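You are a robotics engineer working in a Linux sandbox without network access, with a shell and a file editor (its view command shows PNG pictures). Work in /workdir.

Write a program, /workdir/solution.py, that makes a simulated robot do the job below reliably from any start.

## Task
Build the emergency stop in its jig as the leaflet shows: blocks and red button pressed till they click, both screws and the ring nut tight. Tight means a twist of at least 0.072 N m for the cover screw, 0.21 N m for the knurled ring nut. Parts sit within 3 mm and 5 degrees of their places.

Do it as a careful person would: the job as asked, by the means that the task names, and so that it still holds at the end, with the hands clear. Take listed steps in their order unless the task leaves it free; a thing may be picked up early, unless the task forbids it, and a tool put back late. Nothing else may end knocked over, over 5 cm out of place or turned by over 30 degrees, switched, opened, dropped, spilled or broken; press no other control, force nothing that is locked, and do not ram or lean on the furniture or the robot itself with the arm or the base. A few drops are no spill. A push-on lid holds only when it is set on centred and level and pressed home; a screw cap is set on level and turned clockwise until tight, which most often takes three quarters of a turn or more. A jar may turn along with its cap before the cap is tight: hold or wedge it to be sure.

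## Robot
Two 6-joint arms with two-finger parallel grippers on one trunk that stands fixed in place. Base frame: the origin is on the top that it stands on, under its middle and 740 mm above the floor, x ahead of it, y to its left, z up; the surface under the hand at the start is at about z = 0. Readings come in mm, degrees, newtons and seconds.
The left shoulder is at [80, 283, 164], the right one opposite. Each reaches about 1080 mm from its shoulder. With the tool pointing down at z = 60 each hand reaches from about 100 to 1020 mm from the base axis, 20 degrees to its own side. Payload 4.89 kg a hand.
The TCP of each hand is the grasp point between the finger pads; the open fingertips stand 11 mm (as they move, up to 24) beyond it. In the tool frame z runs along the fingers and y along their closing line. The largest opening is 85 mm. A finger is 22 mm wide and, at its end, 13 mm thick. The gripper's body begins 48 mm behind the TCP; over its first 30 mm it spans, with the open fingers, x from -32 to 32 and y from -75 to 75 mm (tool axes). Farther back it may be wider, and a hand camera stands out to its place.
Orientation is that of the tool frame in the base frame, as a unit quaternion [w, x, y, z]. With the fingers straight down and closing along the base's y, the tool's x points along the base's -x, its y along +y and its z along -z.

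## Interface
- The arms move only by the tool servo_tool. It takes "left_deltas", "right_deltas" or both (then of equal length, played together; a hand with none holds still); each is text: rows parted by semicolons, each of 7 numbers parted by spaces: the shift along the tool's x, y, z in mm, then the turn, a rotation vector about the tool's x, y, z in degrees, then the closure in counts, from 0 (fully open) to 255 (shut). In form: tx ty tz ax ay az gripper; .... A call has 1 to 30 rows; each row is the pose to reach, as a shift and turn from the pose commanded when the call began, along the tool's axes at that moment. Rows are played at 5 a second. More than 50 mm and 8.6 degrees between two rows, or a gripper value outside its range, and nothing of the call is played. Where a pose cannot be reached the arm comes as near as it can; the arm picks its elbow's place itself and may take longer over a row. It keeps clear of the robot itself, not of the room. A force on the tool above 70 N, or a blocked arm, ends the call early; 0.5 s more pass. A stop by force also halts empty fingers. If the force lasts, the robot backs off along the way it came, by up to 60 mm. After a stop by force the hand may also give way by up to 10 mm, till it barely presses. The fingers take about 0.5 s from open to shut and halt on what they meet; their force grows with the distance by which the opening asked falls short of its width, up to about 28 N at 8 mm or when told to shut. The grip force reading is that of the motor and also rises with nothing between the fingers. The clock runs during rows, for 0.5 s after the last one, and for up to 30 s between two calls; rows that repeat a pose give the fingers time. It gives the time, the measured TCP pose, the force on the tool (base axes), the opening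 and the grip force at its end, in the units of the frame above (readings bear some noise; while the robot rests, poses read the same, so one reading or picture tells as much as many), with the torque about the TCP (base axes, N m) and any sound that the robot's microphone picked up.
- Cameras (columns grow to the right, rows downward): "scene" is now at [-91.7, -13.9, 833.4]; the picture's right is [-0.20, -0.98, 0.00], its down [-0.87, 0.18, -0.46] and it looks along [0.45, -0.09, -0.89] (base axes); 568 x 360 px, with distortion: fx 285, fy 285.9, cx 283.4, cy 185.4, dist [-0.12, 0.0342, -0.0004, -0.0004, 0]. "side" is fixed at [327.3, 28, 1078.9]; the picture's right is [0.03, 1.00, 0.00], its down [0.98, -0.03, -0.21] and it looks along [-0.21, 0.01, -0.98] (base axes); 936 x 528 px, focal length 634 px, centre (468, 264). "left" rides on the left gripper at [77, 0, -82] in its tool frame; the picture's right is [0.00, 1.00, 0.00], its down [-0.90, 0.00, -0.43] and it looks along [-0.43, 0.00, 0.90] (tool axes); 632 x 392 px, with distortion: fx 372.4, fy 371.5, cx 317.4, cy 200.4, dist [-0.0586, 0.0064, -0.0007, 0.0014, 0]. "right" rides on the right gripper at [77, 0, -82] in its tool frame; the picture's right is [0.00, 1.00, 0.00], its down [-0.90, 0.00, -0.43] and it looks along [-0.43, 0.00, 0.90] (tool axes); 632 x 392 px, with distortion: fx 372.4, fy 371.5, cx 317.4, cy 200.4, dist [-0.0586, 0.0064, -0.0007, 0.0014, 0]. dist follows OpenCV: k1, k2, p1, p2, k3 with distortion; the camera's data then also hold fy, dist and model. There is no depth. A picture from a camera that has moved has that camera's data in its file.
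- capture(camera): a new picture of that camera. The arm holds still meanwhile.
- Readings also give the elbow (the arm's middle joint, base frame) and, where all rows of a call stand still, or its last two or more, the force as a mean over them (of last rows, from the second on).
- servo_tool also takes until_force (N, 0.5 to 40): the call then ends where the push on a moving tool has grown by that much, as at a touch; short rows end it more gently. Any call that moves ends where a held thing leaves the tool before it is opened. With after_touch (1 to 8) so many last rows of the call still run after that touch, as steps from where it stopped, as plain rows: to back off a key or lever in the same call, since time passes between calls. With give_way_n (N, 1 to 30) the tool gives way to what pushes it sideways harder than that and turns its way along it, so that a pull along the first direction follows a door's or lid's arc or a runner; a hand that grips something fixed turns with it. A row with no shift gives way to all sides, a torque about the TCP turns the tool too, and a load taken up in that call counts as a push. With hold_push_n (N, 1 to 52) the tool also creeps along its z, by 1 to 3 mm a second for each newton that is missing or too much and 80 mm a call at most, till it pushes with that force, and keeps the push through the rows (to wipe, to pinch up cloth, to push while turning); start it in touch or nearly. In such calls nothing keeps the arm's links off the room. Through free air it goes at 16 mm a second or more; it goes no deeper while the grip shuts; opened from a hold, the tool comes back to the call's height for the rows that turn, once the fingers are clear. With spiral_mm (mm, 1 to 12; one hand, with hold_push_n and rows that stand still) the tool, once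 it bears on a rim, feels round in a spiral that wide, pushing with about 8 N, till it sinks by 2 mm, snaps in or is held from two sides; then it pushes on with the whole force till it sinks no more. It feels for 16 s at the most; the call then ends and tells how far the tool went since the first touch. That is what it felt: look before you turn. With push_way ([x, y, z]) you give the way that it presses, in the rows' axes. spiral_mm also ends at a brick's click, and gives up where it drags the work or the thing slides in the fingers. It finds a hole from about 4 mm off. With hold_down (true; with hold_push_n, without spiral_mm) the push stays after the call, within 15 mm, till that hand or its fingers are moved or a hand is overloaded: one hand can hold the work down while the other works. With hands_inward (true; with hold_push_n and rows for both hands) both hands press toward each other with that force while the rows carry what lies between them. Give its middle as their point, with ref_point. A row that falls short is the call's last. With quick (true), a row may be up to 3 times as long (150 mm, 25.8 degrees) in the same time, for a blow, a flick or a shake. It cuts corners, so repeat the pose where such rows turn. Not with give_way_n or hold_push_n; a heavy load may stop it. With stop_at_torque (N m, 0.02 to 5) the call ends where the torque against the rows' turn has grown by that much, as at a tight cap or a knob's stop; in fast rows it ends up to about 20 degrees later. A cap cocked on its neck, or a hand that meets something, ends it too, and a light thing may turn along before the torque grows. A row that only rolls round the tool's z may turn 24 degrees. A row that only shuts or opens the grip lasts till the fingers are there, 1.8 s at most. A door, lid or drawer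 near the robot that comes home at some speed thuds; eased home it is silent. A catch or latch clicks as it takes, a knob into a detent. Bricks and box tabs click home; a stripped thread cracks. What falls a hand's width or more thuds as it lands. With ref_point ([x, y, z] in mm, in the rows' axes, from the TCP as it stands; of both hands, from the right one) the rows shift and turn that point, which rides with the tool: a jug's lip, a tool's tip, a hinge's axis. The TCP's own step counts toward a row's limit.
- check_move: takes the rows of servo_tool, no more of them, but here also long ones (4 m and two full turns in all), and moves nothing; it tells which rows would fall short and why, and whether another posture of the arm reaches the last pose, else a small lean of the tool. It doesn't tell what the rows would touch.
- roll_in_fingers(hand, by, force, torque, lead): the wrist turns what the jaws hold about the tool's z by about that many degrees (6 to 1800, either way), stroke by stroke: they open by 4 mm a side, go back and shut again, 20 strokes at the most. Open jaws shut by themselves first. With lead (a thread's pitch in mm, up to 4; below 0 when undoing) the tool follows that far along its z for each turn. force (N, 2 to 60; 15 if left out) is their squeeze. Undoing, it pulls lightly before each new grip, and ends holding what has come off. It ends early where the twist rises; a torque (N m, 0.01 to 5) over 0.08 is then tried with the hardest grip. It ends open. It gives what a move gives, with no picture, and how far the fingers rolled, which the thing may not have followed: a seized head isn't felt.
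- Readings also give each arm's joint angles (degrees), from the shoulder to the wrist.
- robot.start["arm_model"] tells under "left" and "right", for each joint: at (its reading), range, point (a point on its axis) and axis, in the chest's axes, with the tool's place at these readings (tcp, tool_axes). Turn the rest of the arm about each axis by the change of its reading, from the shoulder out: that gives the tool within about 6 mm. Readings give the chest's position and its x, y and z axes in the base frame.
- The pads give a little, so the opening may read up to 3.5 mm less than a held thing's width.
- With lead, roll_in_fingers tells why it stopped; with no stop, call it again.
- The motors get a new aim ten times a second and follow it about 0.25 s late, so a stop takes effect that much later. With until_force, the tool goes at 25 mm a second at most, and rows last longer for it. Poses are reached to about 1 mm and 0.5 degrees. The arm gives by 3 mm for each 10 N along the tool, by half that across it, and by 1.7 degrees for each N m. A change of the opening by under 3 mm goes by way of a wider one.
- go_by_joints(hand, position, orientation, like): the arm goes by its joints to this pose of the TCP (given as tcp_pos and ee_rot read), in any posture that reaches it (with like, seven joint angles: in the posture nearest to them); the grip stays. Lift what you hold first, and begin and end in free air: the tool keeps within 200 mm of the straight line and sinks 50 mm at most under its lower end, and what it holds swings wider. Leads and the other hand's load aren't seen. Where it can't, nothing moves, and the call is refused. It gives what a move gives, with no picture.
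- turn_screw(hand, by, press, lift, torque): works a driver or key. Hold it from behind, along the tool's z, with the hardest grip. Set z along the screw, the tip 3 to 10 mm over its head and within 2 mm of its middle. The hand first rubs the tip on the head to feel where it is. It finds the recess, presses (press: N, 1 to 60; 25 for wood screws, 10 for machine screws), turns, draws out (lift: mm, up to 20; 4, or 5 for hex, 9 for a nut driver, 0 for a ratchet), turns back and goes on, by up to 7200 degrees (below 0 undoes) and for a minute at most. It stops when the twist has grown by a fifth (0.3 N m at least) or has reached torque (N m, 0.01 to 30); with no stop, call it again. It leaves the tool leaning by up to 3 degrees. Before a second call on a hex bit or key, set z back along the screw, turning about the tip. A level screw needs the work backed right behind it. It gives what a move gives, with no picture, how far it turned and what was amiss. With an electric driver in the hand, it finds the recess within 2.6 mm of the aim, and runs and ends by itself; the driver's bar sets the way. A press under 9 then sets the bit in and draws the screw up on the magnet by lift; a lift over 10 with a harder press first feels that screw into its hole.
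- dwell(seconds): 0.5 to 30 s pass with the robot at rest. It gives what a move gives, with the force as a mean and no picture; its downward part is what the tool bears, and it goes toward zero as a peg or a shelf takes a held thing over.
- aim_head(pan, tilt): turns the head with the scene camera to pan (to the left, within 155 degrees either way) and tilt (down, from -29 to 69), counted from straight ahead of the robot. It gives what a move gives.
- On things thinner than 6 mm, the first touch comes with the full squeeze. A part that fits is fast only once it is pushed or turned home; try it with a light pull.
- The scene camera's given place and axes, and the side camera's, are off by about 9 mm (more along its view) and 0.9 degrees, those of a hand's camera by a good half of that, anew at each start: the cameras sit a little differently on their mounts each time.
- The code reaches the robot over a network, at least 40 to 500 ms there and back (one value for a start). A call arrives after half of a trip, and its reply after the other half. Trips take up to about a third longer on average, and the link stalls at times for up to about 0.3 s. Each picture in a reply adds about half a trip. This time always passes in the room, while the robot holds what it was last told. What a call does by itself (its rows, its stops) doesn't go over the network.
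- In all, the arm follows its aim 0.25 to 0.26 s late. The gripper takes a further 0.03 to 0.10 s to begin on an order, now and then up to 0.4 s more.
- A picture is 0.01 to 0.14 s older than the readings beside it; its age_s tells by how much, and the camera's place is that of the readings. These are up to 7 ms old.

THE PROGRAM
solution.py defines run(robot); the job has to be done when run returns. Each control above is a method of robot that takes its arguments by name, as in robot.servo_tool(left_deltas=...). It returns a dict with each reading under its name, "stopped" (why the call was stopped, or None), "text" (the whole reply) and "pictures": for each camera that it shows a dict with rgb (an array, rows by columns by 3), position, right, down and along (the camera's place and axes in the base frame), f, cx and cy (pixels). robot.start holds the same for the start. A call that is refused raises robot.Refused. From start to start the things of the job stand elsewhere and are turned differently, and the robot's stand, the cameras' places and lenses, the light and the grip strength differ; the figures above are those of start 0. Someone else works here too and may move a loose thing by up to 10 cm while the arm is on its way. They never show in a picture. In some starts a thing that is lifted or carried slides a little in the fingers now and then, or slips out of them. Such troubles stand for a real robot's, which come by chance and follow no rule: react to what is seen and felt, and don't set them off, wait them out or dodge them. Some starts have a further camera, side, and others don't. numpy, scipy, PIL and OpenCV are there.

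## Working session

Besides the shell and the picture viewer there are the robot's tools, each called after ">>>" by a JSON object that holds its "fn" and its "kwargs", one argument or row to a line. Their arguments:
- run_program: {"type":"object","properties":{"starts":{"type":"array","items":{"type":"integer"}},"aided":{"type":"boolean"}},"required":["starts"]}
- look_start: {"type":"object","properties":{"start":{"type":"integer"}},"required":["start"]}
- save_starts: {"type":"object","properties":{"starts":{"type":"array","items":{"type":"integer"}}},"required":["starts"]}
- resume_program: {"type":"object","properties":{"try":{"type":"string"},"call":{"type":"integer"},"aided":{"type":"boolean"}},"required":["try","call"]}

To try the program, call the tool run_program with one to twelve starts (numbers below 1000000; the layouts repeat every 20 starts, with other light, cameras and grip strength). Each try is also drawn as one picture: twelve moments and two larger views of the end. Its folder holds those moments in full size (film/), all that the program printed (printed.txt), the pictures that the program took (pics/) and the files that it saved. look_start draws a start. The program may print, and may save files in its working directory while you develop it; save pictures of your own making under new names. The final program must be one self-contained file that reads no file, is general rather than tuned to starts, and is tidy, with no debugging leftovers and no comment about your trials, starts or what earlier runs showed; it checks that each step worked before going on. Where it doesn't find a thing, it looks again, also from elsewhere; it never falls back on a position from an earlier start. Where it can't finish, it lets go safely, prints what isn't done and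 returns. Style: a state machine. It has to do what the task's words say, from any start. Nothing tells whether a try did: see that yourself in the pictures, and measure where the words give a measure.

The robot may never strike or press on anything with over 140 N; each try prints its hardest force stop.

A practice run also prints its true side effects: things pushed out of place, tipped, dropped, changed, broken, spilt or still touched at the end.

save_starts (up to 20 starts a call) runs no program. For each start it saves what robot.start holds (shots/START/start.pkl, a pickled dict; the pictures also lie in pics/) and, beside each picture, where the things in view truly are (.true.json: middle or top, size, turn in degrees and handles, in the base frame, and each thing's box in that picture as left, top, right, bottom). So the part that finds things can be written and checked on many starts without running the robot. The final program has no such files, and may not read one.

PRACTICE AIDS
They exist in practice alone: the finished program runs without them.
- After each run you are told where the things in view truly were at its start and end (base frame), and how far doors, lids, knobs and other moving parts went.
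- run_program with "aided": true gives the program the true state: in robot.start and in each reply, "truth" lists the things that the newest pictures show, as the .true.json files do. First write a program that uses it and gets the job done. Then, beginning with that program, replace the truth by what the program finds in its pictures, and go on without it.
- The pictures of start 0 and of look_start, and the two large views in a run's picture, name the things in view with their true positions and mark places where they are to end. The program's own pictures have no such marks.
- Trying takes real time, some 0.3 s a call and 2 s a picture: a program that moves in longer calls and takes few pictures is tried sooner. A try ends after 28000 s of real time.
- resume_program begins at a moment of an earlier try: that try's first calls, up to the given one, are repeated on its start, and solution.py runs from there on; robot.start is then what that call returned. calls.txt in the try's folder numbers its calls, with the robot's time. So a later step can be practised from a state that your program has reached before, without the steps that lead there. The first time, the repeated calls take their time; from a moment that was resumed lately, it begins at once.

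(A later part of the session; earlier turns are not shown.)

```bash
cd /workdir && cat src/a_head.py src/b_shapes.py
```

```text
"""Builds an emergency stop in its jig with a two-armed robot.

The job is a state machine (class Job) that follows the leaflet: two contact
blocks, the terminal block, the cover, two screws, the legend ring, the ring
nut and the red button.  Lengths are in mm, angles in degrees, forces in N.
"""
import itertools
import math
from collections import Counter
from dataclasses import dataclass, replace
from enum import Enum
from functools import cached_property

import cv2
import numpy as np
from scipy.ndimage import gaussian_filter1d
from scipy.sparse.csgraph import dijkstra
from scipy.spatial.transform import Rotation


class Failed(Exception):
    """A step did not work."""


class Blocked(Failed):
    """The arm has no clear way to a pose."""


class Dropped(Failed):
    """The thing in the hand has left it."""


class OutOfTime(Exception):
    """The job has taken far longer than it should."""


class Missing(Failed):
    """A part that was set into its place is not there."""

    def __init__(self, part):
        super().__init__(f"the {part.name} is not in its seat")
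        self.part = part


# ---------------------------------------------------------------- geometry

UP = np.array([0.0, 0.0, 1.0])
DOWNWARD = np.diag([-1.0, 1.0, -1.0])


def vec(*values):
    return np.array(values, float)


def norm(v):
    return np.linalg.norm(v, axis=-1)


def unit(v):
    return v / np.maximum(norm(v)[..., None], 1e-9)


def wrap(angle, period=360.0):
    return (angle + period / 2) % period - period / 2


def bearing(v):
    return math.degrees(math.atan2(v[1], v[0]))


def toward(angle):
    return vec(math.cos(math.radians(angle)), math.sin(math.radians(angle)), 0)


def turn(rotvec):
    return Rotation.from_rotvec(np.array(rotvec, float), degrees=True).as_matrix()


def rotvec_of(matrix):
    return Rotation.from_matrix(matrix).as_rotvec(degrees=True)


def swing(a, b):
    """Rotation vector of the shortest turn from direction a to direction b."""
    axis = np.cross(a, b)
    return unit(axis) * math.degrees(math.atan2(norm(axis), np.dot(a, b)))


@dataclass(eq=False)
class Pose:
    """A rigid placement: origin p and axes R (columns)."""
    p: np.ndarray
    R: np.ndarray

    def __matmul__(self, other):
        return Pose(self.p + self.R @ other.p, self.R @ other.R)

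    def inv(self):
        return Pose(-self.R.T @ self.p, self.R.T)

    def apply(self, points):
        return np.asarray(points, float) @ self.R.T + self.p

    def shifted(self, shift):
        return Pose(self.p + shift, self.R)

    def raised(self, height):
        return self.shifted(height * UP)

    def at_height(self, z):
        return self.raised(z - self.p[2])

    def turned(self, rotvec, about=None):
        """This pose after a turn round a point (its origin if left out), in base axes."""
        about, R = self.p if about is None else about, turn(rotvec)
        return Pose(about + R @ (self.p - about), R @ self.R)

    def angle_to(self, other):
        return float(norm(rotvec_of(self.R.T @ other.R)))

    @property
    def yaw(self):
        return bearing(self.R[:, 0])

    @property
    def tilt(self):
        return math.degrees(math.acos(np.clip(self.R[2, 2], -1, 1)))


def upright(x=0.0, y=0.0, z=0.0, yaw=0.0):
    return Pose(vec(x, y, z), turn([0, 0, yaw]))


def pointing_down(p, yaw=0.0, lean=0.0):
    """A tool pose; lean > 0 swings the fingertips away from the camera."""
    return Pose(np.array(p, float), turn([0, 0, yaw]) @ turn([0, -lean, 0]) @ DOWNWARD)


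# ------------------------------------------------------------------ shapes

def beads(a, b, radius, count):
    """Spheres along a link; a and b may hold one point for each pose."""
    share = np.linspace(0, 1, count)[:, None]
    a, b = np.asarray(a, float)[..., None, :], np.asarray(b, float)[..., None, :]
    return a + (b - a) * share, np.full(count, float(radius))


def join(chains):
    return (np.concatenate([c[0] for c in chains], axis=-2),
            np.concatenate([c[1] for c in chains]))


def gap(a, b):
    """Least distance between two sets of spheres, for each pose."""
    squares = ((a[0] ** 2).sum(-1)[..., :, None] + (b[0] ** 2).sum(-1)[..., None, :]
               - 2 * a[0] @ np.swapaxes(b[0], -1, -2))
    return (np.sqrt(np.maximum(squares, 0)) - a[1][:, None] - b[1]).min(axis=(-1, -2))


@dataclass
class Solid:
    """A box (half sizes hx, hy) or, without hy, a cylinder (radius hx) or a cone
    (radius top at its upper end).  With z0 = z1 it is only an outline on a face."""
    z0: float
    z1: float
    hx: float
    hy: float = None
    x: float = 0.0
    y: float = 0.0
    top: float = None
    colour: str = None
    drawn: bool = True
    smooth: bool = False    # it runs into its neighbours without an edge

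    @property
    def flat(self):
        return self.z1 == self.z0

    @cached_property
    def middle(self):
        return vec(self.x, self.y, (self.z0 + self.z1) / 2)

    @property
    def radii(self):
        return self.hx, self.hx if self.top is None else self.top

    @cached_property
    def half(self):
        wide = max(self.radii)
        return vec(wide, wide if self.hy is None else self.hy, (self.z1 - self.z0) / 2)

    @cached_property
    def corners(self):
        if self.hy is not None:
            return self.middle + self.half * np.array(list(itertools.product((-1, 1), repeat=3)))
        ring = np.array([toward(a) for a in range(0, 360, 20)])
        return np.vstack([vec(self.x, self.y, z) + r * ring for z, r in zip((self.z0, self.z1), self.radii)])

    def edges(self, eye):
        """Points on the edges and outlines as seen from eye, and the edges' directions."""
        lines, points, along = [], [np.zeros((0, 3))], [np.zeros((0, 3))]
        levels = [self.z1] if self.flat else [self.z0, self.z1]
        if self.hy is not None:
            signs = np.array([(1, 1), (-1, 1), (-1, -1), (1, -1)])
            ring = [[vec(self.x + sx * self.hx, self.y + sy * self.hy, z) for sx, sy in signs] for z in levels]
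            lines += [(level[i - 1], level[i]) for level in ring for i in range(4)]
            lines += [] if self.flat else list(zip(*ring))
        else:
            for z, r in () if self.smooth else zip(levels, self.radii):
                out = np.array([toward(a) for a in np.arange(0, 360, 360 / int(np.clip(2 * r, 12, 32)))])
                points.append(vec(self.x, self.y, z) + r * out)
                along.append(np.cross(UP, out))
            if not self.flat:
                (r0, r1), sight = self.radii, eye - self.middle
                ratio = (r0 + (r1 - r0) * (eye[2] - self.z0) / (self.z1 - self.z0)) / max(norm(sight[:2]), 1e-6)
                for side in (1, -1) if abs(ratio) < 0.95 else ():
                    out = toward(bearing(sight) + side * math.degrees(math.acos(ratio)))
                    lines.append((vec(self.x, self.y, self.z0) + r0 * out, vec(self.x, self.y, self.z1) + r1 * out))
        for a, b in lines:
            length = norm(b - a)
            count, trim = int(np.clip(length / 3, 2, 14)), np.clip(2.0 / length, 0.06, 0.3)
            points.append(a + (b - a) * np.linspace(trim, 1 - trim, count)[:, None])
            along.append(np.tile((b - a) / length, (count, 1)))
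        return np.vstack(points), np.vstack(along)

    def hides(self, points, eye):
        """Whether the solid stands between each point and the eye."""
        start, way, half = points - self.middle, eye - points, self.half - 0.5
        way = np.where(np.abs(way) < 1e-6, 1e-6, way)
        enter, leave = (-np.sign(way) * half - start) / way, (np.sign(way) * half - start) / way
        if self.hy is None:
            a, b = (way[:, :2] ** 2).sum(1), (way[:, :2] * start[:, :2]).sum(1)
            root = np.sqrt(np.maximum(b * b - a * ((start[:, :2] ** 2).sum(1) - (min(self.radii) - 0.5) ** 2), 0))
            enter[:, :2], leave[:, :2] = ((-b - root) / a)[:, None], ((-b + root) / a)[:, None]
        return np.maximum(enter.max(1), 0) < leave.min(1)

    def gap(self, centres, radii):
        """Least distance to spheres given in the solid's own frame, for each pose."""
        q = np.abs(centres - self.middle)
        if self.hy is None:
            d = np.stack([norm(q[..., :2]) - self.half[0], q[..., 2] - self.half[2]], axis=-1)
        else:
            d = q - self.half
        return (norm(np.maximum(d, 0)) + np.minimum(d.max(-1), 0) - radii).min(-1)

    def spheres(self):
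        radius = max(self.half.min(), 7.0)
        spans = [np.linspace(-1, 1, math.ceil(h / radius * 1.3)) * (h - radius) if h > radius else [0.0]
                 for h in self.half]
        centres = self.middle + np.array(list(itertools.product(*spans)))
        return centres, np.full(len(centres), radius * 1.15)


@dataclass(eq=False)
class Shape:
    """Solids in a frame whose z is up when the thing stands as it is built in."""
    colour: str
    solids: list
    period: float = 180.0     # it looks the same after this turn about z; 0 if round

    @property
    def bodies(self):
        return [s for s in self.solids if not s.flat]

    @cached_property
    def corners(self):
        return np.vstack([s.corners for s in self.bodies])

    @cached_property
    def middle(self):
        return (self.corners.min(0) + self.corners.max(0)) / 2

    @cached_property
    def spheres(self):
        return join([s.spheres() for s in self.bodies])

    def edges(self, eye):
        """The edge points that the shape itself does not hide, and their directions."""
        points, along = map(np.vstack, zip(*[s.edges(eye) for s in self.solids if s.drawn]))
        seen = ~np.any([s.hides(points, eye) for s in self.bodies], axis=0)
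        return points[seen], along[seen]

    def carrying(self, other, seat):
        """This shape with another one standing on it, turned by a multiple of 90 degrees."""
        across, added = abs(seat.R[0, 0]) < 0.5, []
        for s in other.solids:
            x, y, z = seat.apply([s.x, s.y, 0])
            s = replace(s, x=x, y=y, z0=s.z0 + z, z1=s.z1 + z)
            added.append(replace(s, hx=s.hy, hy=s.hx) if across and s.hy is not None else s)
        return Shape(self.colour, self.solids + added, self.period)


def mark(z, hx, hy=None, x=0.0, y=0.0, colour=None):
    return Solid(z, z, hx, hy, x, y, colour=colour)


def lathed(*profile, colour=None):
    """Cones that join the (height, radius) points of a smooth outline."""
    return [Solid(z0, z1, r0, top=r1, colour=colour, smooth=True) for (z0, r0), (z1, r1) in zip(profile, profile[1:])]


BOTH = (1, -1)
JIG = Shape("wood", [Solid(0, 18, 80, 50, colour="wood", drawn=False), mark(18, 80, 50, colour="wood"),
                     Solid(18, 30, 57.5, 29.5, colour="grey", drawn=False)]
            + [mark(18, 3.8, x=69 * sx, y=38 * sy) for sx in BOTH for sy in BOTH])
CASE = Shape("grey", [mark(30, 56, 29, colour="grey"), mark(16, 6.4, 19.4, x=31)]
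             + [part for s in BOTH for part in (
                 Solid(18, 30, 8, 29, x=48 * s, drawn=False), Solid(18, 30, 40, 3.5, y=25.5 * s, drawn=False),
                 Solid(30, 34, 40, 1.2, y=23.2 * s, drawn=False), mark(30, 2.7, x=49 * s),
                 mark(16, 7.4, 16.4, x=9 * s))], 360)
TRAY = Shape("wood", [Solid(0, 30, 75, 65, colour="wood")])
CONTACT = Shape("red", [Solid(0, 40, 16, 7, colour="red"), Solid(40, 42, 3, 3)]
                + [mark(40, 2.7, x=10 * s, colour="steel") for s in BOTH])
TERMINAL = Shape("green", [Solid(0, 40, 19, 6, colour="green")]
                 + [mark(40, 2.7, x=x, colour="steel") for x in (-13.5, -4.5, 4.5, 13.5)])
COVER = Shape("grey", [Solid(0, 34, 56, 29, colour="grey"), Solid(34, 50, 10.6, colour="grey"), mark(50, 6.35)]
              + [mark(34, 2.8, x=49 * s) for s in BOTH])
SCREW = Shape("steel", [Solid(0, 1.2, 1.2, drawn=False), Solid(1.2, 40, 2.4, colour="steel"),
                        Solid(40, 44, 4.4, colour="steel")], 0)
RING = Shape("yellow", [Solid(0, 4, 27, colour="yellow"), mark(4, 11.5)], 0)
NUT = Shape("black", [Solid(0, 11, 16, colour="black"), mark(11, 11.4)], 0)
BUTTON = Shape("red", [Solid(0, 13, 6), Solid(13, 24, 10, colour="red"), Solid(24, 32, 20, colour="red"),
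                       Solid(32, 36, 20, top=13, colour="red", drawn=False)], 0)
DRIVER = Shape("blue", [Solid(0, 4, 0.8, top=2.8), Solid(99, 104, 10, top=12.8, colour="blue")]
               + lathed((4, 2.9), (99, 2.9)) + lathed((104, 12.8), (124, 12.4), colour="blue")
               + lathed((124, 12.5), (142, 15.5), (190, 16.3)) + lathed((190, 16.3), (203, 12), colour="blue")
               + [mark(14, 2.9), mark(124, 12.6), mark(190, 16.3)], 0)
LEAFLET = Shape("white", [Solid(0, 297, 2, 210, colour="white")], 360)


@dataclass(eq=False)
class Thing:
    """Something on the bench; pose is None while its place is not known."""
    name: str
    shape: Shape
    pose: Pose = None
    ground: float = 0.0     # the height of what it stands on
    doubt: float = 0.0      # how far off its pose may be
    trail: np.ndarray = None    # where to look for it first
    home: Pose = None       # where it was first picked up
    fitted: bool = False

    @property
    def loose(self):
        return not self.fitted and self.shape not in (JIG, CASE, TRAY, LEAFLET)

    @property
    def lying(self):
        return self.pose.tilt > 20

    @property
    def top(self):
        return self.pose.apply(self.shape.corners)[:, 2].max()

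    @property
    def middle(self):
        return self.pose.apply(self.shape.middle)

    @property
    def at_home(self):
        near = norm(self.middle - self.home.apply(self.shape.middle)) < 25
        return near and self.pose.R[:, 2] @ self.home.R[:, 2] > 0.96

    def lose(self, trail):
        self.pose, self.trail, self.fitted = None, trail * (1 - UP), False

    def touches(self, other, within):
        centres, radii = self.shape.spheres
        return other.gap((self.pose.apply(centres), radii)) < within

    def hides(self, points, eye):
        back = self.pose.inv()
        return np.any([s.hides(back.apply(points), back.apply(eye)) for s in self.shape.bodies], axis=0)

    def gap(self, spheres):
        centres = self.pose.inv().apply(spheres[0])
        return np.min([s.gap(centres, spheres[1]) for s in self.shape.bodies], axis=0)
```

```bash
cd /workdir && cat src/c_kin.py src/d_vision.py | head -c 29500
```

```text
# ------------------------------------------------- arm model and obstacles

SIDE = {"left": 1, "right": -1}
OTHER = {"left": "right", "right": "left"}
UPPER_ARM, FOREARM, WRIST_STEP, TOOL_LENGTH = 425.0, 392.0, 100.0, 242.0
UPPER_ARM_OFFSET, FOREARM_OFFSET, WRIST_OFFSET = 138.0, 7.0, 134.0
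ROLL_LIMIT = 172.0
ROOM = (vec(-300, -745, -100), vec(715, 745, 1300))


def fingertip(opening):
    """How far the fingertips stand beyond the TCP."""
    return float(np.interp(opening, [0, 20, 42, 58, 72, 85], [24, 24.2, 22.3, 19.5, 15.8, 11]))


def gripper_spheres(opening):
    """The gripper with its camera as spheres in the tool frame."""
    tip, pad = fingertip(opening), opening / 2
    chains = [beads([0, 0, -140], [0, 0, -95], 40, 3), beads([0, 0, -70], [0, 0, -70], 30, 1),
              beads([40, 0, -110], [79, 0, -92], 19, 3), beads([-42, 0, -102], [-42, 0, -82], 20, 2)]
    for s in BOTH:
        chains += [beads([0, s * 30, -68], [0, s * 58, -74], 20, 3),
                   beads([0, s * 60, -58], [0, s * 62, -44], 17, 2),
                   beads([0, s * (pad + 17), tip - 42], [0, s * (pad + 24), tip - 52], 15, 2)]
        for x in BOTH:
            chains += [beads([4.5 * x, s * (pad + 6.5), tip - 6.5], [4.5 * x, s * (pad + 7.5), tip - 30], 6.5, 4),
                       beads([10 * x, s * (pad + 1), tip - 1], [10 * x, s * (pad + 12), tip - 1], 1, 2)]
    return join(chains)


MAST = join([beads([0, 0, 20], [0, 0, 60], 50, 2), beads([0, 0, 100], [-160, 0, 780], 30, 24),
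             beads([-150, 0, 850], [-150, 0, 850], 130, 1)])
MAST_BAR = Solid(93, 113, 109, 25, x=-30)


def column(base):
    return beads(base - 120 * UP, base + 15 * UP, 62, 4)


class Skeleton:
    """One arm with its elbow up, for a row of tool poses (p: n x 3, R: n x 3 x 3)."""

    def __init__(self, hand, base, p, R):
        s, z_tool = SIDE[hand], R[:, :, 2]
        self.base, self.p, self.R = base, p, R
        self.wrist3 = p - TOOL_LENGTH * z_tool
        d = self.wrist3 - base
        radius = np.hypot(d[:, 0], d[:, 1])
        heading = np.arctan2(d[:, 1], d[:, 0]) + s * np.arcsin(np.minimum(WRIST_OFFSET / radius, 1))
        ahead = np.c_[np.cos(heading), np.sin(heading), 0 * heading]
        self.aside = s * np.c_[np.sin(heading), -np.cos(heading), 0 * heading]
        step = unit(s * np.cross(self.aside, z_tool))
        self.wrist2 = self.wrist3 - WRIST_STEP * step
        self.wrist1 = self.wrist2 - WRIST_OFFSET * self.aside
        out, up = ((self.wrist1 - base) * ahead).sum(1), self.wrist1[:, 2] - base[2]
        span = np.clip(np.hypot(out, up), 40, UPPER_ARM + FOREARM)
        shoulder = np.arctan2(out, up) - np.arccos(np.clip(
            (span**2 + UPPER_ARM**2 - FOREARM**2) / (2 * span * UPPER_ARM), -1, 1))
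        self.elbow = base + UPPER_ARM * (np.sin(shoulder)[:, None] * ahead + np.cos(shoulder)[:, None] * UP)
        self.heading = np.degrees(heading)
        self.roll = np.degrees(np.arctan2((np.cross(step, R[:, :, 0]) * z_tool).sum(1),
                                          -(step * R[:, :, 0]).sum(1)))
        self.reachable = ((radius > WRIST_OFFSET + 25) & (span > 135) & (span < 805)
                          & (np.degrees(shoulder) > -90) & (np.abs(self.roll) < ROLL_LIMIT)
                          & (np.abs(self.heading) < 160) & (np.abs((self.aside * z_tool).sum(1)) < 0.9))

    def spheres(self, tool):
        """Groups of spheres: column and upper arm, forearm, wrist, gripper."""
        side, base, z_tool = self.aside, np.broadcast_to(self.base, self.p.shape), self.R[:, :, 2]
        upper = join([column(base), beads(base + 50 * side, base + 152 * side, 62, 4),
                      beads(base + UPPER_ARM_OFFSET * side, self.elbow + UPPER_ARM_OFFSET * side, 52, 11)])
        fore = join([beads(self.elbow + 25 * side, self.elbow + 148 * side, 58, 4),
                     beads(self.elbow + FOREARM_OFFSET * side, self.wrist1 + FOREARM_OFFSET * side, 41, 12),
                     beads(self.wrist1 - 14 * side, self.wrist1 + 50 * side, 42, 3)])
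        step = unit(self.wrist3 - self.wrist2)
        wrist = join([beads(self.wrist2 - 50 * side, self.wrist2, 42, 2),
                      beads(self.wrist2 - 12 * step, self.wrist3, 42, 4),
                      beads(self.wrist3 - 20 * z_tool, self.wrist3 + 75 * z_tool, 42, 4)])
        gripper = (self.p[:, None] + tool[0] @ self.R.transpose(0, 2, 1), tool[1])
        return upper, fore, wrist, gripper



# ------------------------------------------------------------------ vision

def camera_pose(picture):
    u, _, vt = np.linalg.svd(np.c_[picture["right"], picture["down"], picture["along"]])
    return Pose(np.array(picture["position"], float), u @ vt)


def finger_solids(opening):
    tip, pad = fingertip(opening), opening / 2
    return [solid for s in BOTH for solid in (Solid(tip - 40, tip, 11, 6.5, y=s * (pad + 6.5)),
                                              Solid(tip - 62, tip - 22, 14, 9, y=s * (pad + 13)),
                                              Solid(tip - 68, tip - 38, 18, 17, y=s * (pad + 17)))]


class View:
    """A picture from a hand's camera; sight tells for each pixel how far the robot itself lets it see."""

    def __init__(self, picture, arm, robot_spheres):
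        self.rgb, self.arm, self.tool = picture["rgb"].astype(np.float32), arm, arm.pose
        self.size = vec(*self.rgb.shape[1::-1])
        self.focal = vec(picture["f"], picture.get("fy", picture["f"]))
        self.centre = vec(picture["cx"], picture["cy"])
        self.dist = np.array(picture.get("dist", np.zeros(5)), float)
        fingers = self.paint(self.tool.apply(s.corners) for s in finger_solids(arm.width))
        self.sight = np.full(fingers.shape, np.inf, np.float32)
        spheres = zip(self.pose.inv().apply(robot_spheres[0]), robot_spheres[1])
        for centre, radius in sorted(spheres, key=lambda s: -s[0][2]):
            if centre[2] > 1.5 * radius and norm(centre[:2]) < 1.3 * centre[2] + radius:
                u, v = self.pixels(centre[None])[0]
                cv2.circle(self.sight, (int(u), int(v)), int(self.focal[0] * (radius + 14) / centre[2]),
                           centre[2] - 0.3 * radius, -1)
        self.sight[cv2.dilate(fingers, np.ones((5, 5), np.uint8)) > 0] = 0
        self.blind = np.isfinite(self.sight).astype(np.uint8)

    @property
    def pose(self):
        return self.tool @ self.arm.mount

    @cached_property
    def colours(self):
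        """Masks of the colours, judged against the green of the bench."""
        rgb = cv2.GaussianBlur(self.rgb, (0, 0), 0.8) + 4
        greenish = 3 * rgb[..., 1] > 1.1 * rgb.sum(2)
        bench = np.median(rgb[greenish], axis=0) if greenish.mean() > 0.01 else vec(80, 100, 86)
        r, g, b = np.log(rgb / bench).transpose(2, 0, 1)
        light, r, b = (r + g + b) / 3, r - g, b - g
        red = (r > 0.42) & (r + 0.6 * b > 0.5)
        neutral = (np.hypot(r - 0.2, b - 0.14) < 0.13) & (r + b > 0.17) & (self.blind == 0)
        return {"bench": np.hypot(r, b) < 0.1, "red": red, "green": (r + b < -0.16) & (r < 0),
                "yellow": (b < -0.42) & (np.abs(r - 0.33) < 0.18) & (light > -0.5),
                "wood": (r > 0.22) & (r - b > 0.36) & ~red, "blue": (b - 0.5 * r > 0.28) & (self.blind == 0),
                "grey": neutral, "white": neutral & (light > -0.3) & (r - b > 0.08),
                "steel": (r - b < 0.36) & (r + b > 0.17) & (b < 0.25) & ~red & (self.blind == 0),
                "black": (neutral & (light < 0.2)) | ((light < -1) & (r > 0.1) & ~red & (self.blind == 0))}

    def pixels(self, points):
        """Where points given in the camera's frame show."""
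        k1, k2, p1, p2, k3 = self.dist
        x, y = (points[:, :2] / np.maximum(points[:, 2:], 5)).T
        r = np.minimum(x * x + y * y, 2.0)
        gain = 1 + r * (k1 + r * (k2 + r * k3))
        return np.c_[x * gain + 2 * p1 * x * y + p2 * (r + 2 * x * x),
                     y * gain + 2 * p2 * x * y + p1 * (r + 2 * y * y)] * self.focal + self.centre

    def project(self, points):
        return self.pixels(self.pose.inv().apply(points))

    def hit(self, pixel, z):
        """The point at height z that shows at this pixel, or None."""
        lens = np.array([[self.focal[0], 0, self.centre[0]], [0, self.focal[1], self.centre[1]], UP])
        pose = self.pose
        ray = pose.R @ np.append(cv2.undistortPoints(np.reshape(pixel, (1, 1, 2)), lens, self.dist), 1)
        return pose.p + ray * (z - pose.p[2]) / ray[2] if ray[2] < -0.3 else None

    def paint(self, clouds):
        """A mask of the convex outlines of these sets of points."""
        mask = np.zeros(self.rgb.shape[:2], np.uint8)
        for cloud in clouds:
            fill_outline(mask, self.project(cloud))
        return mask

    def shows(self, points):
        """Whether points given in the camera's frame are in sight."""
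        pixels = self.pixels(points)
        u, v = np.clip(pixels, 0, self.size - 1).astype(int).T
        return ((pixels > 6) & (pixels < self.size - 7)).all(1) & (points[:, 2] < self.sight[v, u])

    def nearest_edges(self, pixels, normals, reach):
        """For each pixel: how far along its normal the likeliest edge lies, and how strong it is."""
        steps, profiles = np.arange(-reach - 2.5, reach + 2.6, 0.5), 0
        for side in (-1, 0, 1):
            spots = pixels[:, None] + steps[:, None] * normals[:, None] + side * (normals[:, ::-1] * (1, -1))[:, None]
            profiles += cv2.remap(self.rgb, spots.astype(np.float32), None, cv2.INTER_CUBIC,
                                  borderMode=cv2.BORDER_REPLICATE) / 3
        slope = 2 * norm(gaussian_filter1d(profiles, 1.2, axis=1, order=1)) * 110 / max(self.rgb[::8, ::8].mean(), 40)
        before, here, after = slope[:, :-2], slope[:, 1:-1], slope[:, 2:]
        steps = steps[1:-1]
        peaks = here * ((here > before) & (here >= after) & (np.abs(steps) <= reach))
        best = np.arange(len(pixels)), (np.sqrt(peaks) * np.exp(-0.5 * (steps / reach) ** 2)).argmax(1)
        between = 0.5 * (before - after)[best] / np.minimum((before - 2 * here + after)[best], -1e-6)
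        return steps[best[1]] + 0.5 * np.clip(between, -1, 1), peaks[best]


def fill_outline(mask, pixels, value=1):
    corners = np.round(np.clip(pixels, -3000, 3000) * 16).astype(np.int32)
    cv2.fillConvexPoly(mask, cv2.convexHull(corners), value, shift=4)


@dataclass
class Sighting:
    """A shape in a view; place(x) gives the poses of camera and shape for the unknowns x."""
    view: View
    shape: Shape
    place: callable
    covers: list = ()       # things that may stand before it

    def in_camera(self, x):
        eye, pose = self.place(x)
        return eye.inv() @ pose

    def matches(self, x, reach):
        """The shape's edge points in sight, with the pixels, normals and weights of the edges found for them."""
        view, (eye, pose), seen = self.view, self.place(x), self.in_camera(x)
        points, along = self.shape.edges(seen.inv().p)
        pixels = view.pixels(seen.apply(points))
        normals = unit(view.pixels(seen.apply(points + 0.2 * along)) - pixels)[:, ::-1] * (-1, 1)
        keep = view.shows(seen.apply(points))
        for thing in self.covers:
            keep &= ~thing.hides(pose.apply(points), eye.p)
        if not keep.any():
            return points[keep], pixels[keep], normals[keep], np.zeros(0)
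        offsets, strengths = view.nearest_edges(pixels[keep], normals[keep], reach)
        weights = np.clip((strengths - 3) / 12, 0, 1)
        return points[keep], pixels[keep] + offsets[:, None] * normals[keep], normals[keep], weights


def misses(sightings, found, x):
    """How far each edge point lies from the edge found for it, in pixels."""
    return [((s.view.pixels(s.in_camera(x).apply(points)) - pixels) * normals).sum(1)
            for s, (points, pixels, normals, _) in zip(sightings, found)]


def adjust(sightings, found, x, spread, reach):
    """One robust Gauss-Newton step for unknowns that are zero, give or take spread."""
    first, *moved = [np.concatenate(misses(sightings, found, x + e)) for e in (0, *0.01 * np.eye(len(x)))]
    slopes, prior = (np.array(moved) - first).T / 0.01, 0.25 / np.square(spread)
    weights, step = np.concatenate([f[3] for f in found]), 0 * x
    for scale in np.geomspace(reach, max(0.3, reach / 5), 6):
        weighted = slopes.T * weights / (1 + ((first + slopes @ step) / scale) ** 2)
        step = -np.linalg.solve(weighted @ slopes + np.diag(prior), weighted @ first + prior * x)
    return x + step


def fit_edges(sightings, spread, reaches=(5, 3, 2, 1.5), x=None):
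    """The unknowns that lay the shapes' edges on those in the pictures, and for each
    sighting the share of its edge points that then agree."""
    x = np.zeros(len(spread)) if x is None else x
    for reach in reaches:
        found = [s.matches(x, reach) for s in sightings]
        x = adjust(sightings, found, x, spread, reach)
    return x, [float((np.minimum(3 * f[3], 1) * (np.abs(m) < 0.8)).sum() / (len(m) + 2))
               for m, f in zip(misses(sightings, found, x), found)]


def slid(pose, x):
    """The pose moved over the bench by x[0], x[1] and turned about the vertical by x[2]."""
    return pose.turned(x[2] * UP).shifted(vec(x[0], x[1], 0))


def nudged(pose, x):
    """The pose shifted by x[:3] and turned by x[3:6] in its own axes."""
    return pose @ Pose(x[:3], turn(x[3:6]))


def best_fit(sighting, spread, starts, reaches=(3, 2, 1.5)):
    """Fits from one start after another, till the edges agree well; gives the best unknowns and agreement."""
    best = None, -1.0
    for start in starts:
        x, (agreement,) = fit_edges([sighting], spread, reaches, np.array(start, float))
        if agreement > best[1] + 0.03:
            best = x, agreement
        if agreement > 0.7:
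            break
    return best


def refine(view, shape, pose, covers=()):
    """The pose on the bench that fits the picture's edges best, and how well they agree."""
    eye = view.pose
    starts = [0 * UP] + [norm(eye.p - pose.p) / 60 * toward(pose.yaw + a) for a in (0, 180, 90, 270)]
    x, agreement = best_fit(Sighting(view, shape, lambda x: (eye, slid(pose, x)), covers), (4, 4, 8), starts)
    return slid(pose, x), agreement


def fit_held(view, shape, pose, search):
    """The pose in the tool frame of a thing between the pads, and its agreement.
    With search, it may have slid or swung by several mm."""
    pivot, down = vec(0, 0, 15), -view.tool.R[2] * (1, 0, 1)
    step = math.degrees(2.5 / norm(pose.apply(shape.corners) - pivot).max())    # moves its far end by 2.5 mm

    def held(x):
        return pose.turned(step * x[3:6], pivot).shifted(x[:3] + 2.5 * x[6] * down)

    sighting = Sighting(view, shape, lambda x: (view.arm.mount, held(x)))
    x, agreement = best_fit(sighting, (0.5, 0.3, 0.5, 0.3, 0.3, 0.15, 0.1), [np.zeros(7)])
    if search and agreement < 0.7:
        starts = sorted(itertools.product(range(-3, 4), range(-1, 4)), key=lambda s: abs(s[0]) + abs(s[1]))
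        other = best_fit(sighting, (0.5, 0.3, 0.5, 0.5, 2, 0.15, 2), [(0, 0, 0, 0, a, 0, b) for a, b in starts])
        if other[0][6] < 3.6 and other[1] - 0.015 * (abs(other[0][4]) + abs(other[0][6])) > agreement + 0.05:
            x, agreement = other
    return held(x), agreement


def fit_height(view, shape, seat, covers):
    """How far a part stands above its seat, and how well the edges then agree."""
    sighting = Sighting(view, shape, lambda x: (view.pose, seat.shifted(x)), covers)
    x, agreement = best_fit(sighting, (0.3, 0.3, 4), [z * UP for z in (0, 2.5, 5, 8)])
    return x[2], agreement


def calibrate(arm, views, rough, jig, case):
    """Fits the camera's place on the hand to views of the jig (rough: its pose as each view has it).
    Gives that place, the poses of jig and case, and how well each view agrees."""
    found = []
    for view, pose in zip(views, rough):
        alone = Sighting(view, JIG, lambda x, view=view, pose=pose: (view.pose, nudged(pose, x)))
        found.append(alone.matches(fit_edges([alone], (6, 6, 10, 1, 1, 2), (12, 8, 5, 3, 2))[0], 1.5))

    def sightings(shape, place):
        return [Sighting(v, shape, lambda x, v=v: (v.tool @ nudged(arm.mount, x), place(x))) for v in views]

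    def jig_at(x):
        return slid(jig, x[6:9])

    def case_at(x):
        return slid(case, x[6:9] + x[9:12])

    x, spread = np.zeros(12), (5, 5, 8, 1, 1, 1, 10, 10, 3, 0.7, 0.7, 0.7)
    for reach in (30, 10, 3):
        x = adjust(sightings(JIG, jig_at), found, x, spread, reach)
    x, agreements = fit_edges(sightings(JIG, jig_at) + sightings(CASE, case_at), spread, (3, 2, 1.5, 1.5), x)
    return nudged(arm.mount, x), jig_at(x), case_at(x), np.reshape(agreements, (2, -1))


# ----------------------------------------------------------------- finding

STANDING, ON_SIDE, ON_END, UPSIDE_DOWN = (0, 0, 0), (90, 0, 0), (0, 90, 0), (180, 0, 0)
RESTS = {JIG: [STANDING], TRAY: [STANDING], LEAFLET: [(0, 26, 0)], DRIVER: [(0, 87.5, 0)],
         CONTACT: [STANDING, ON_SIDE, ON_END], TERMINAL: [STANDING, ON_SIDE, ON_END, UPSIDE_DOWN],
         COVER: [STANDING, ON_END, ON_SIDE], RING: [STANDING], NUT: [STANDING, ON_END],
         SCREW: [(0, 87, 0)], BUTTON: [(0, 60, 0), UPSIDE_DOWN]}
NEUTRALS = ("grey", "steel", "black", "white")
IN_TRAY = {SCREW: -25.0, RING: 12.0, NUT: 0.0, BUTTON: -10.0}     # a part's foot above the tray's top, in its holder


@dataclass
class Find:
    pose: Pose
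    overlap: float
    ground: float
    likely: float           # a bonus for the way of resting
    agreement: float = 0.0
    heads: list = ()        # for each screw head of the shape that should show: whether it does

    @property
    def score(self):
        return self.overlap + 0.4 * self.agreement + self.likely + 0.3 * (np.mean(self.heads or 0.5) - 0.5)

    def credible(self, shape):
        return self.score > 0.85 and self.agreement > (0.3 if shape in (DRIVER, SCREW) else 0.55)


def resting(shape, axes):
    """The pose with these axes in which the shape rests on the bench, with its middle over the origin."""
    x, y, _ = axes @ shape.middle
    return Pose(-vec(x, y, (shape.corners @ axes[2]).min()), axes)


def climb(shape, pose, score, free=False):
    """The best pose near this one, by steps that get smaller, and its score.
    Unless it is free, the shape only slides and turns on the bench."""
    best, size = score(pose), np.ptp(shape.corners, axis=0).max()
    step, level = np.clip(0.06 * size, 3, 40), np.eye(3)[:2]
    shifts = np.eye(3) if free else level
    spins = [*level] * free + [UP] * bool(shape.period > 0 or pose.tilt > 5)
    for share in 0.5 ** np.arange(4):
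        for _ in range(12):
            tries = [pose.shifted(s * share * step * axis) for s in BOTH for axis in shifts]
            tries += [pose.turned(s * share * 8 * axis, pose.apply(shape.middle)) for s in BOTH for axis in spins]
            scores = [score(q) for q in tries]
            if max(scores) <= best:
                break
            best, pose = max(scores), tries[int(np.argmax(scores))]
    return pose, best


class Finder:
    """Looks in one view for a shape, by laying its outline on the patches of its colour."""

    def __init__(self, view, shape, others):
        self.view, self.shape, self.others = view, shape, others
        self.solids = [s for s in shape.bodies if s.colour == shape.colour]
        self.to_camera = view.pose.inv()
        self.unseen = 0.03 if shape is LEAFLET else 0.25    # how much a hidden part of the outline counts against it
        alike = [t.pose.apply(s.corners) for t in others for s in t.shape.solids
                 if t.shape is LEAFLET or s.colour == shape.colour or (shape.colour in NEUTRALS and s.colour != "wood")]
        taken = view.paint(corners for corners in alike if self.to_camera.apply(corners)[:, 2].min() > 10)
        taken = cv2.dilate(taken, np.ones((7, 7), np.uint8))
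        own = (view.colours[shape.colour] & (taken == 0)).astype(np.uint8)
        own = cv2.morphologyEx(own, cv2.MORPH_CLOSE, np.ones((3, 3), np.uint8))
        self.patches = cv2.findContours(own, cv2.RETR_EXTERNAL, cv2.CHAIN_APPROX_SIMPLE)[0]
        self.own = cv2.drawContours(own, self.patches, -1, 1, -1)
        self.ground = view.colours["bench"] | view.colours["wood"]
        against = np.where((view.blind | taken) > 0, self.unseen, np.where(self.ground, 1.0, 0.45))
        self.against = (against * (1 - self.own)).astype(np.float32)

    def outlines(self, pose, ground):
        return [self.view.pixels(self.to_camera.apply(np.maximum(pose.apply(s.corners), (-1e4, -1e4, ground))))
                for s in self.solids]

    def overlap(self, pose, ground):
        shared, joined = self.areas(pose, ground)
        return shared / joined

    def areas(self, pose, ground):
        """The shared and the joined area of the outline and the pixels of its colour in and near it."""
        outlines = self.outlines(pose, ground)
        low, high = np.vstack(outlines).min(0), np.vstack(outlines).max(0)
        band = int(np.clip(0.25 * min(np.ptp(o, axis=0).max() for o in outlines), 3, 60))
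        (u0, v0), (u1, v1) = np.clip([low - band, high + band + 1], 0, self.view.size).astype(int)
        if u1 - u0 < 4 or v1 - v0 < 4:
            return 0.0, 1.0
        inside = np.zeros((v1 - v0, u1 - u0), np.uint8)
        for outline in outlines:
            fill_outline(inside, outline - (u0, v0))
        own, seen = self.own[v0:v1, u0:u1], cv2.countNonZero(inside)
        near = cv2.dilate(inside, np.ones((2 * band + 1, 2 * band + 1), np.uint8))
        whole = seen if (low > 0).all() and (high < self.view.size).all() else max(seen, area_of(outlines))
        against = cv2.mean(self.against[v0:v1, u0:u1], inside)[0] * seen + self.unseen * (whole - seen)
        return cv2.countNonZero(own & inside), cv2.countNonZero(own & near) + against + 1

    def rests(self, pixel):
        """The ways that the shape may rest where this pixel shows: (pose, height of the ground, bonus)."""
        shape, ground, rests = self.shape, 0.0, []
        for base in self.others:
            if base.shape in (TRAY, JIG) and shape not in (TRAY, JIG, LEAFLET):
                top = base.shape.solids[0]
                spot = self.view.hit(pixel, top.z1 + 10)
                if spot is not None and (np.abs(base.pose.inv().apply(spot)[:2]) < top.half[:2] + 3).all():
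                    ground = top.z1
                    if base.shape is TRAY and shape in IN_TRAY:
                        rests.append((upright(z=ground + IN_TRAY[shape], yaw=base.pose.yaw), ground, 0.1))
        for tilt in RESTS[shape]:
            rests.append((resting(shape, turn(tilt)).raised(ground), ground, -0.05 * (tilt != RESTS[shape][0])))
        return rests

    def finds_at(self, pixel, area):
        finds = []
        for rest, ground, likely in self.rests(pixel):
            period = 360 if rest.tilt > 5 else self.shape.period
            starts = []
            for solid in self.solids if self.shape is DRIVER else [max(self.solids, key=lambda s: s.half.prod())]:
                spot = self.view.hit(pixel, max(rest.apply(solid.middle)[2], ground + 2))
                if spot is None or norm(spot[:2]) > 700:
                    continue
                pose = rest.shifted((spot - rest.apply(solid.middle)) * (1 - UP))
                if self.unseen / 2 < area / max(area_of(self.outlines(pose, ground)), 1) < 5:
                    starts += [pose.turned(yaw * UP, spot) for yaw in np.arange(0, max(period, 1), 20)]
            if self.shape is LEAFLET:   # it faces the robot's work
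                starts = [q for q in starts if abs(wrap(q.yaw - bearing(q.p - self.others[0].pose.p))) < 60]
            starts.sort(key=lambda q: -self.overlap(q, ground))
            chosen = starts[:1] + [q for q in starts[1:] if q.angle_to(starts[0]) > 50][:1]
            finds += [Find(*climb(self.shape, q, lambda q: self.overlap(q, ground)), ground, likely) for q in chosen]
        return finds

    def on_bench(self, patch):
        """Whether bench or wood shows round the patch."""
        rim = cv2.drawContours(np.zeros_like(self.own), [patch], -1, 1, 21) > self.own
        return self.ground[rim].mean() > 0.15

    def covers(self, pose):
        return [t for t in self.others if norm(t.middle - pose.p) < 220]

    def heads(self, pose):
        """For each screw head on the shape that is near and faces the camera: whether another colour shows there."""
        points = [s.middle for s in self.shape.solids if s.flat and s.colour == "steel"]
        seen = self.to_camera @ pose
        points = seen.apply(np.reshape(points, (-1, 3)))
        points = points[self.view.shows(points) & (norm(points) < 290) & (unit(points) @ seen.R[:, 2] < -0.4)]
        u, v = np.round(self.view.pixels(points)).astype(int).T
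        return list(~self.view.colours[self.shape.colour][v, u])

    def refined(self, find):
        pose, agreement = refine(self.view, self.shape, find.pose, self.covers(find.pose))
        overlap = self.overlap(pose, find.ground)
        if overlap >= find.overlap - 0.08:
            find = replace(find, pose=pose, overlap=max(overlap, find.overlap))
        return replace(find, agreement=agreement, heads=self.heads(find.pose))

    def finds(self, near=None, within=150.0):
        """The likely poses of the shape in the view (near a point, if one is given), best first."""
        finds = []
        patches = (p for p in sorted(self.patches, key=cv2.contourArea, reverse=True)
                   if cv2.contourArea(p) >= 8 and self.on_bench(p))
        for moments in map(cv2.moments, itertools.islice(patches, 12)):
            pixel = vec(moments["m10"], moments["m01"]) / moments["m00"]
            spot = self.view.hit(pixel, 25)
            if spot is not None and (near is None or norm((spot - near)[:2]) < within):
                finds += self.finds_at(pixel, moments["m00"])
        finds = sorted((f for f in finds if f.overlap > 0.35), key=lambda f: -f.overlap - f.likely)[:6]
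        return sorted(map(self.refined, finds), key=lambda f: -f.score)

    def again(self, thing):
        """The find at the place where the thing is thought to be."""
        return self.refined(Find(thing.pose, self.overlap(thing.pose, thing.ground), thing.ground, 0.05))


def joint_overlap(finders, pose, ground=0.0):
    shared, joined = np.sum([finder.areas(pose, ground) for finder in finders], axis=0)
    return shared / joined


def seen_by_all(finders, find, free=False):
    """The find as it fits the views of all these finders together; if free, at any tilt and height."""
    middle = find.pose.apply(finders[0].shape.middle)

    def place(x):
        return find.pose.turned(x[3:], middle).shifted(x[:3]) if free else slid(find.pose, x)

    sightings = [Sighting(f.view, f.shape, lambda x, f=f: (f.view.pose, place(x)), f.covers(find.pose))
                 for f in finders]
    x, agreements = fit_edges(sightings, (2, 2, 2, 3, 3, 3) if free else (4, 4, 8))
    return replace(find, pose=place(x), overlap=joint_overlap(finders, place(x), find.ground),
                   heads=[head for f in finders for head in f.heads(place(x))],
                   agreement=np.average(agreements, weights=np.add(agreements, 0.3)))


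def leaning_finds(finders, rough):
    """The finds of a thing that leans on another one, from the (finder, find) pairs that take it to lie flat."""
    shape, others, starts, finds = finders[0].shape, finders[0].others, [], []
    for finder, find in rough:
        sight = finder.view.pose.p - find.pose.apply(shape.middle)
        poses = [find.pose.shifted(rise * sight / sight[2]) for rise in range(-20, 71, 5)]
        starts.append(max(((joint_overlap(finders, q), q) for q in poses), key=lambda start: start[0]))
    for _, start in sorted(starts, key=lambda start: -start[0])[:5]:
        pose, overlap = climb(shape, start, lambda q: joint_overlap(finders, q), free=True)
        flips = [180 * axis for axis in pose.R.T[:2]] if shape.period and overlap > 0.6 else []
        for flip in [0 * UP] + flips:
            find = seen_by_all(finders, Find(pose.turned(flip, pose.apply(shape.middle)), overlap, 0.0, -0.12), True)
            thing = Thing("", shape, find.pose)
            lowest = find.pose.apply(shape.corners)[:, 2].min()
            if lowest > -3 and any(thing.touches(other, 3) for other in others):
                finds.append(replace(find, ground=max(lowest, 0.0)))
    return finds


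def area_of(outlines):
    return sum(cv2.contourArea(cv2.convexHull(o.astype(np.float32))) for o in outlines)


def find_leaflet(views, jig):
    """The pose of the standing leaflet, of which each view may show only a part, or None."""
    finders, fits = [Finder(view, LEAFLET, [jig]) for view in views], []

    def printed(pose):
        return sum((v.paint([pose.apply(LEAFLET.corners)]) & v.colours["yellow"]).sum() for v in views) > 40

    for rough in [find.pose for finder in finders for find in finder.finds()[:2] if printed(find.pose)]:
        sightings = [Sighting(v, LEAFLET, lambda x, v=v: (v.pose, slid(rough, x))) for v in views]
        x, agreements = fit_edges(sightings, (20, 20, 8), (30, 20, 12, 8, 5, 3, 2))
        fits.append((joint_overlap(finders, slid(rough, x)) + 0.5 * max(agreements), slid(rough, x)))
    return max(fits, key=lambda fit: fit[0])[1] if fits else None
```

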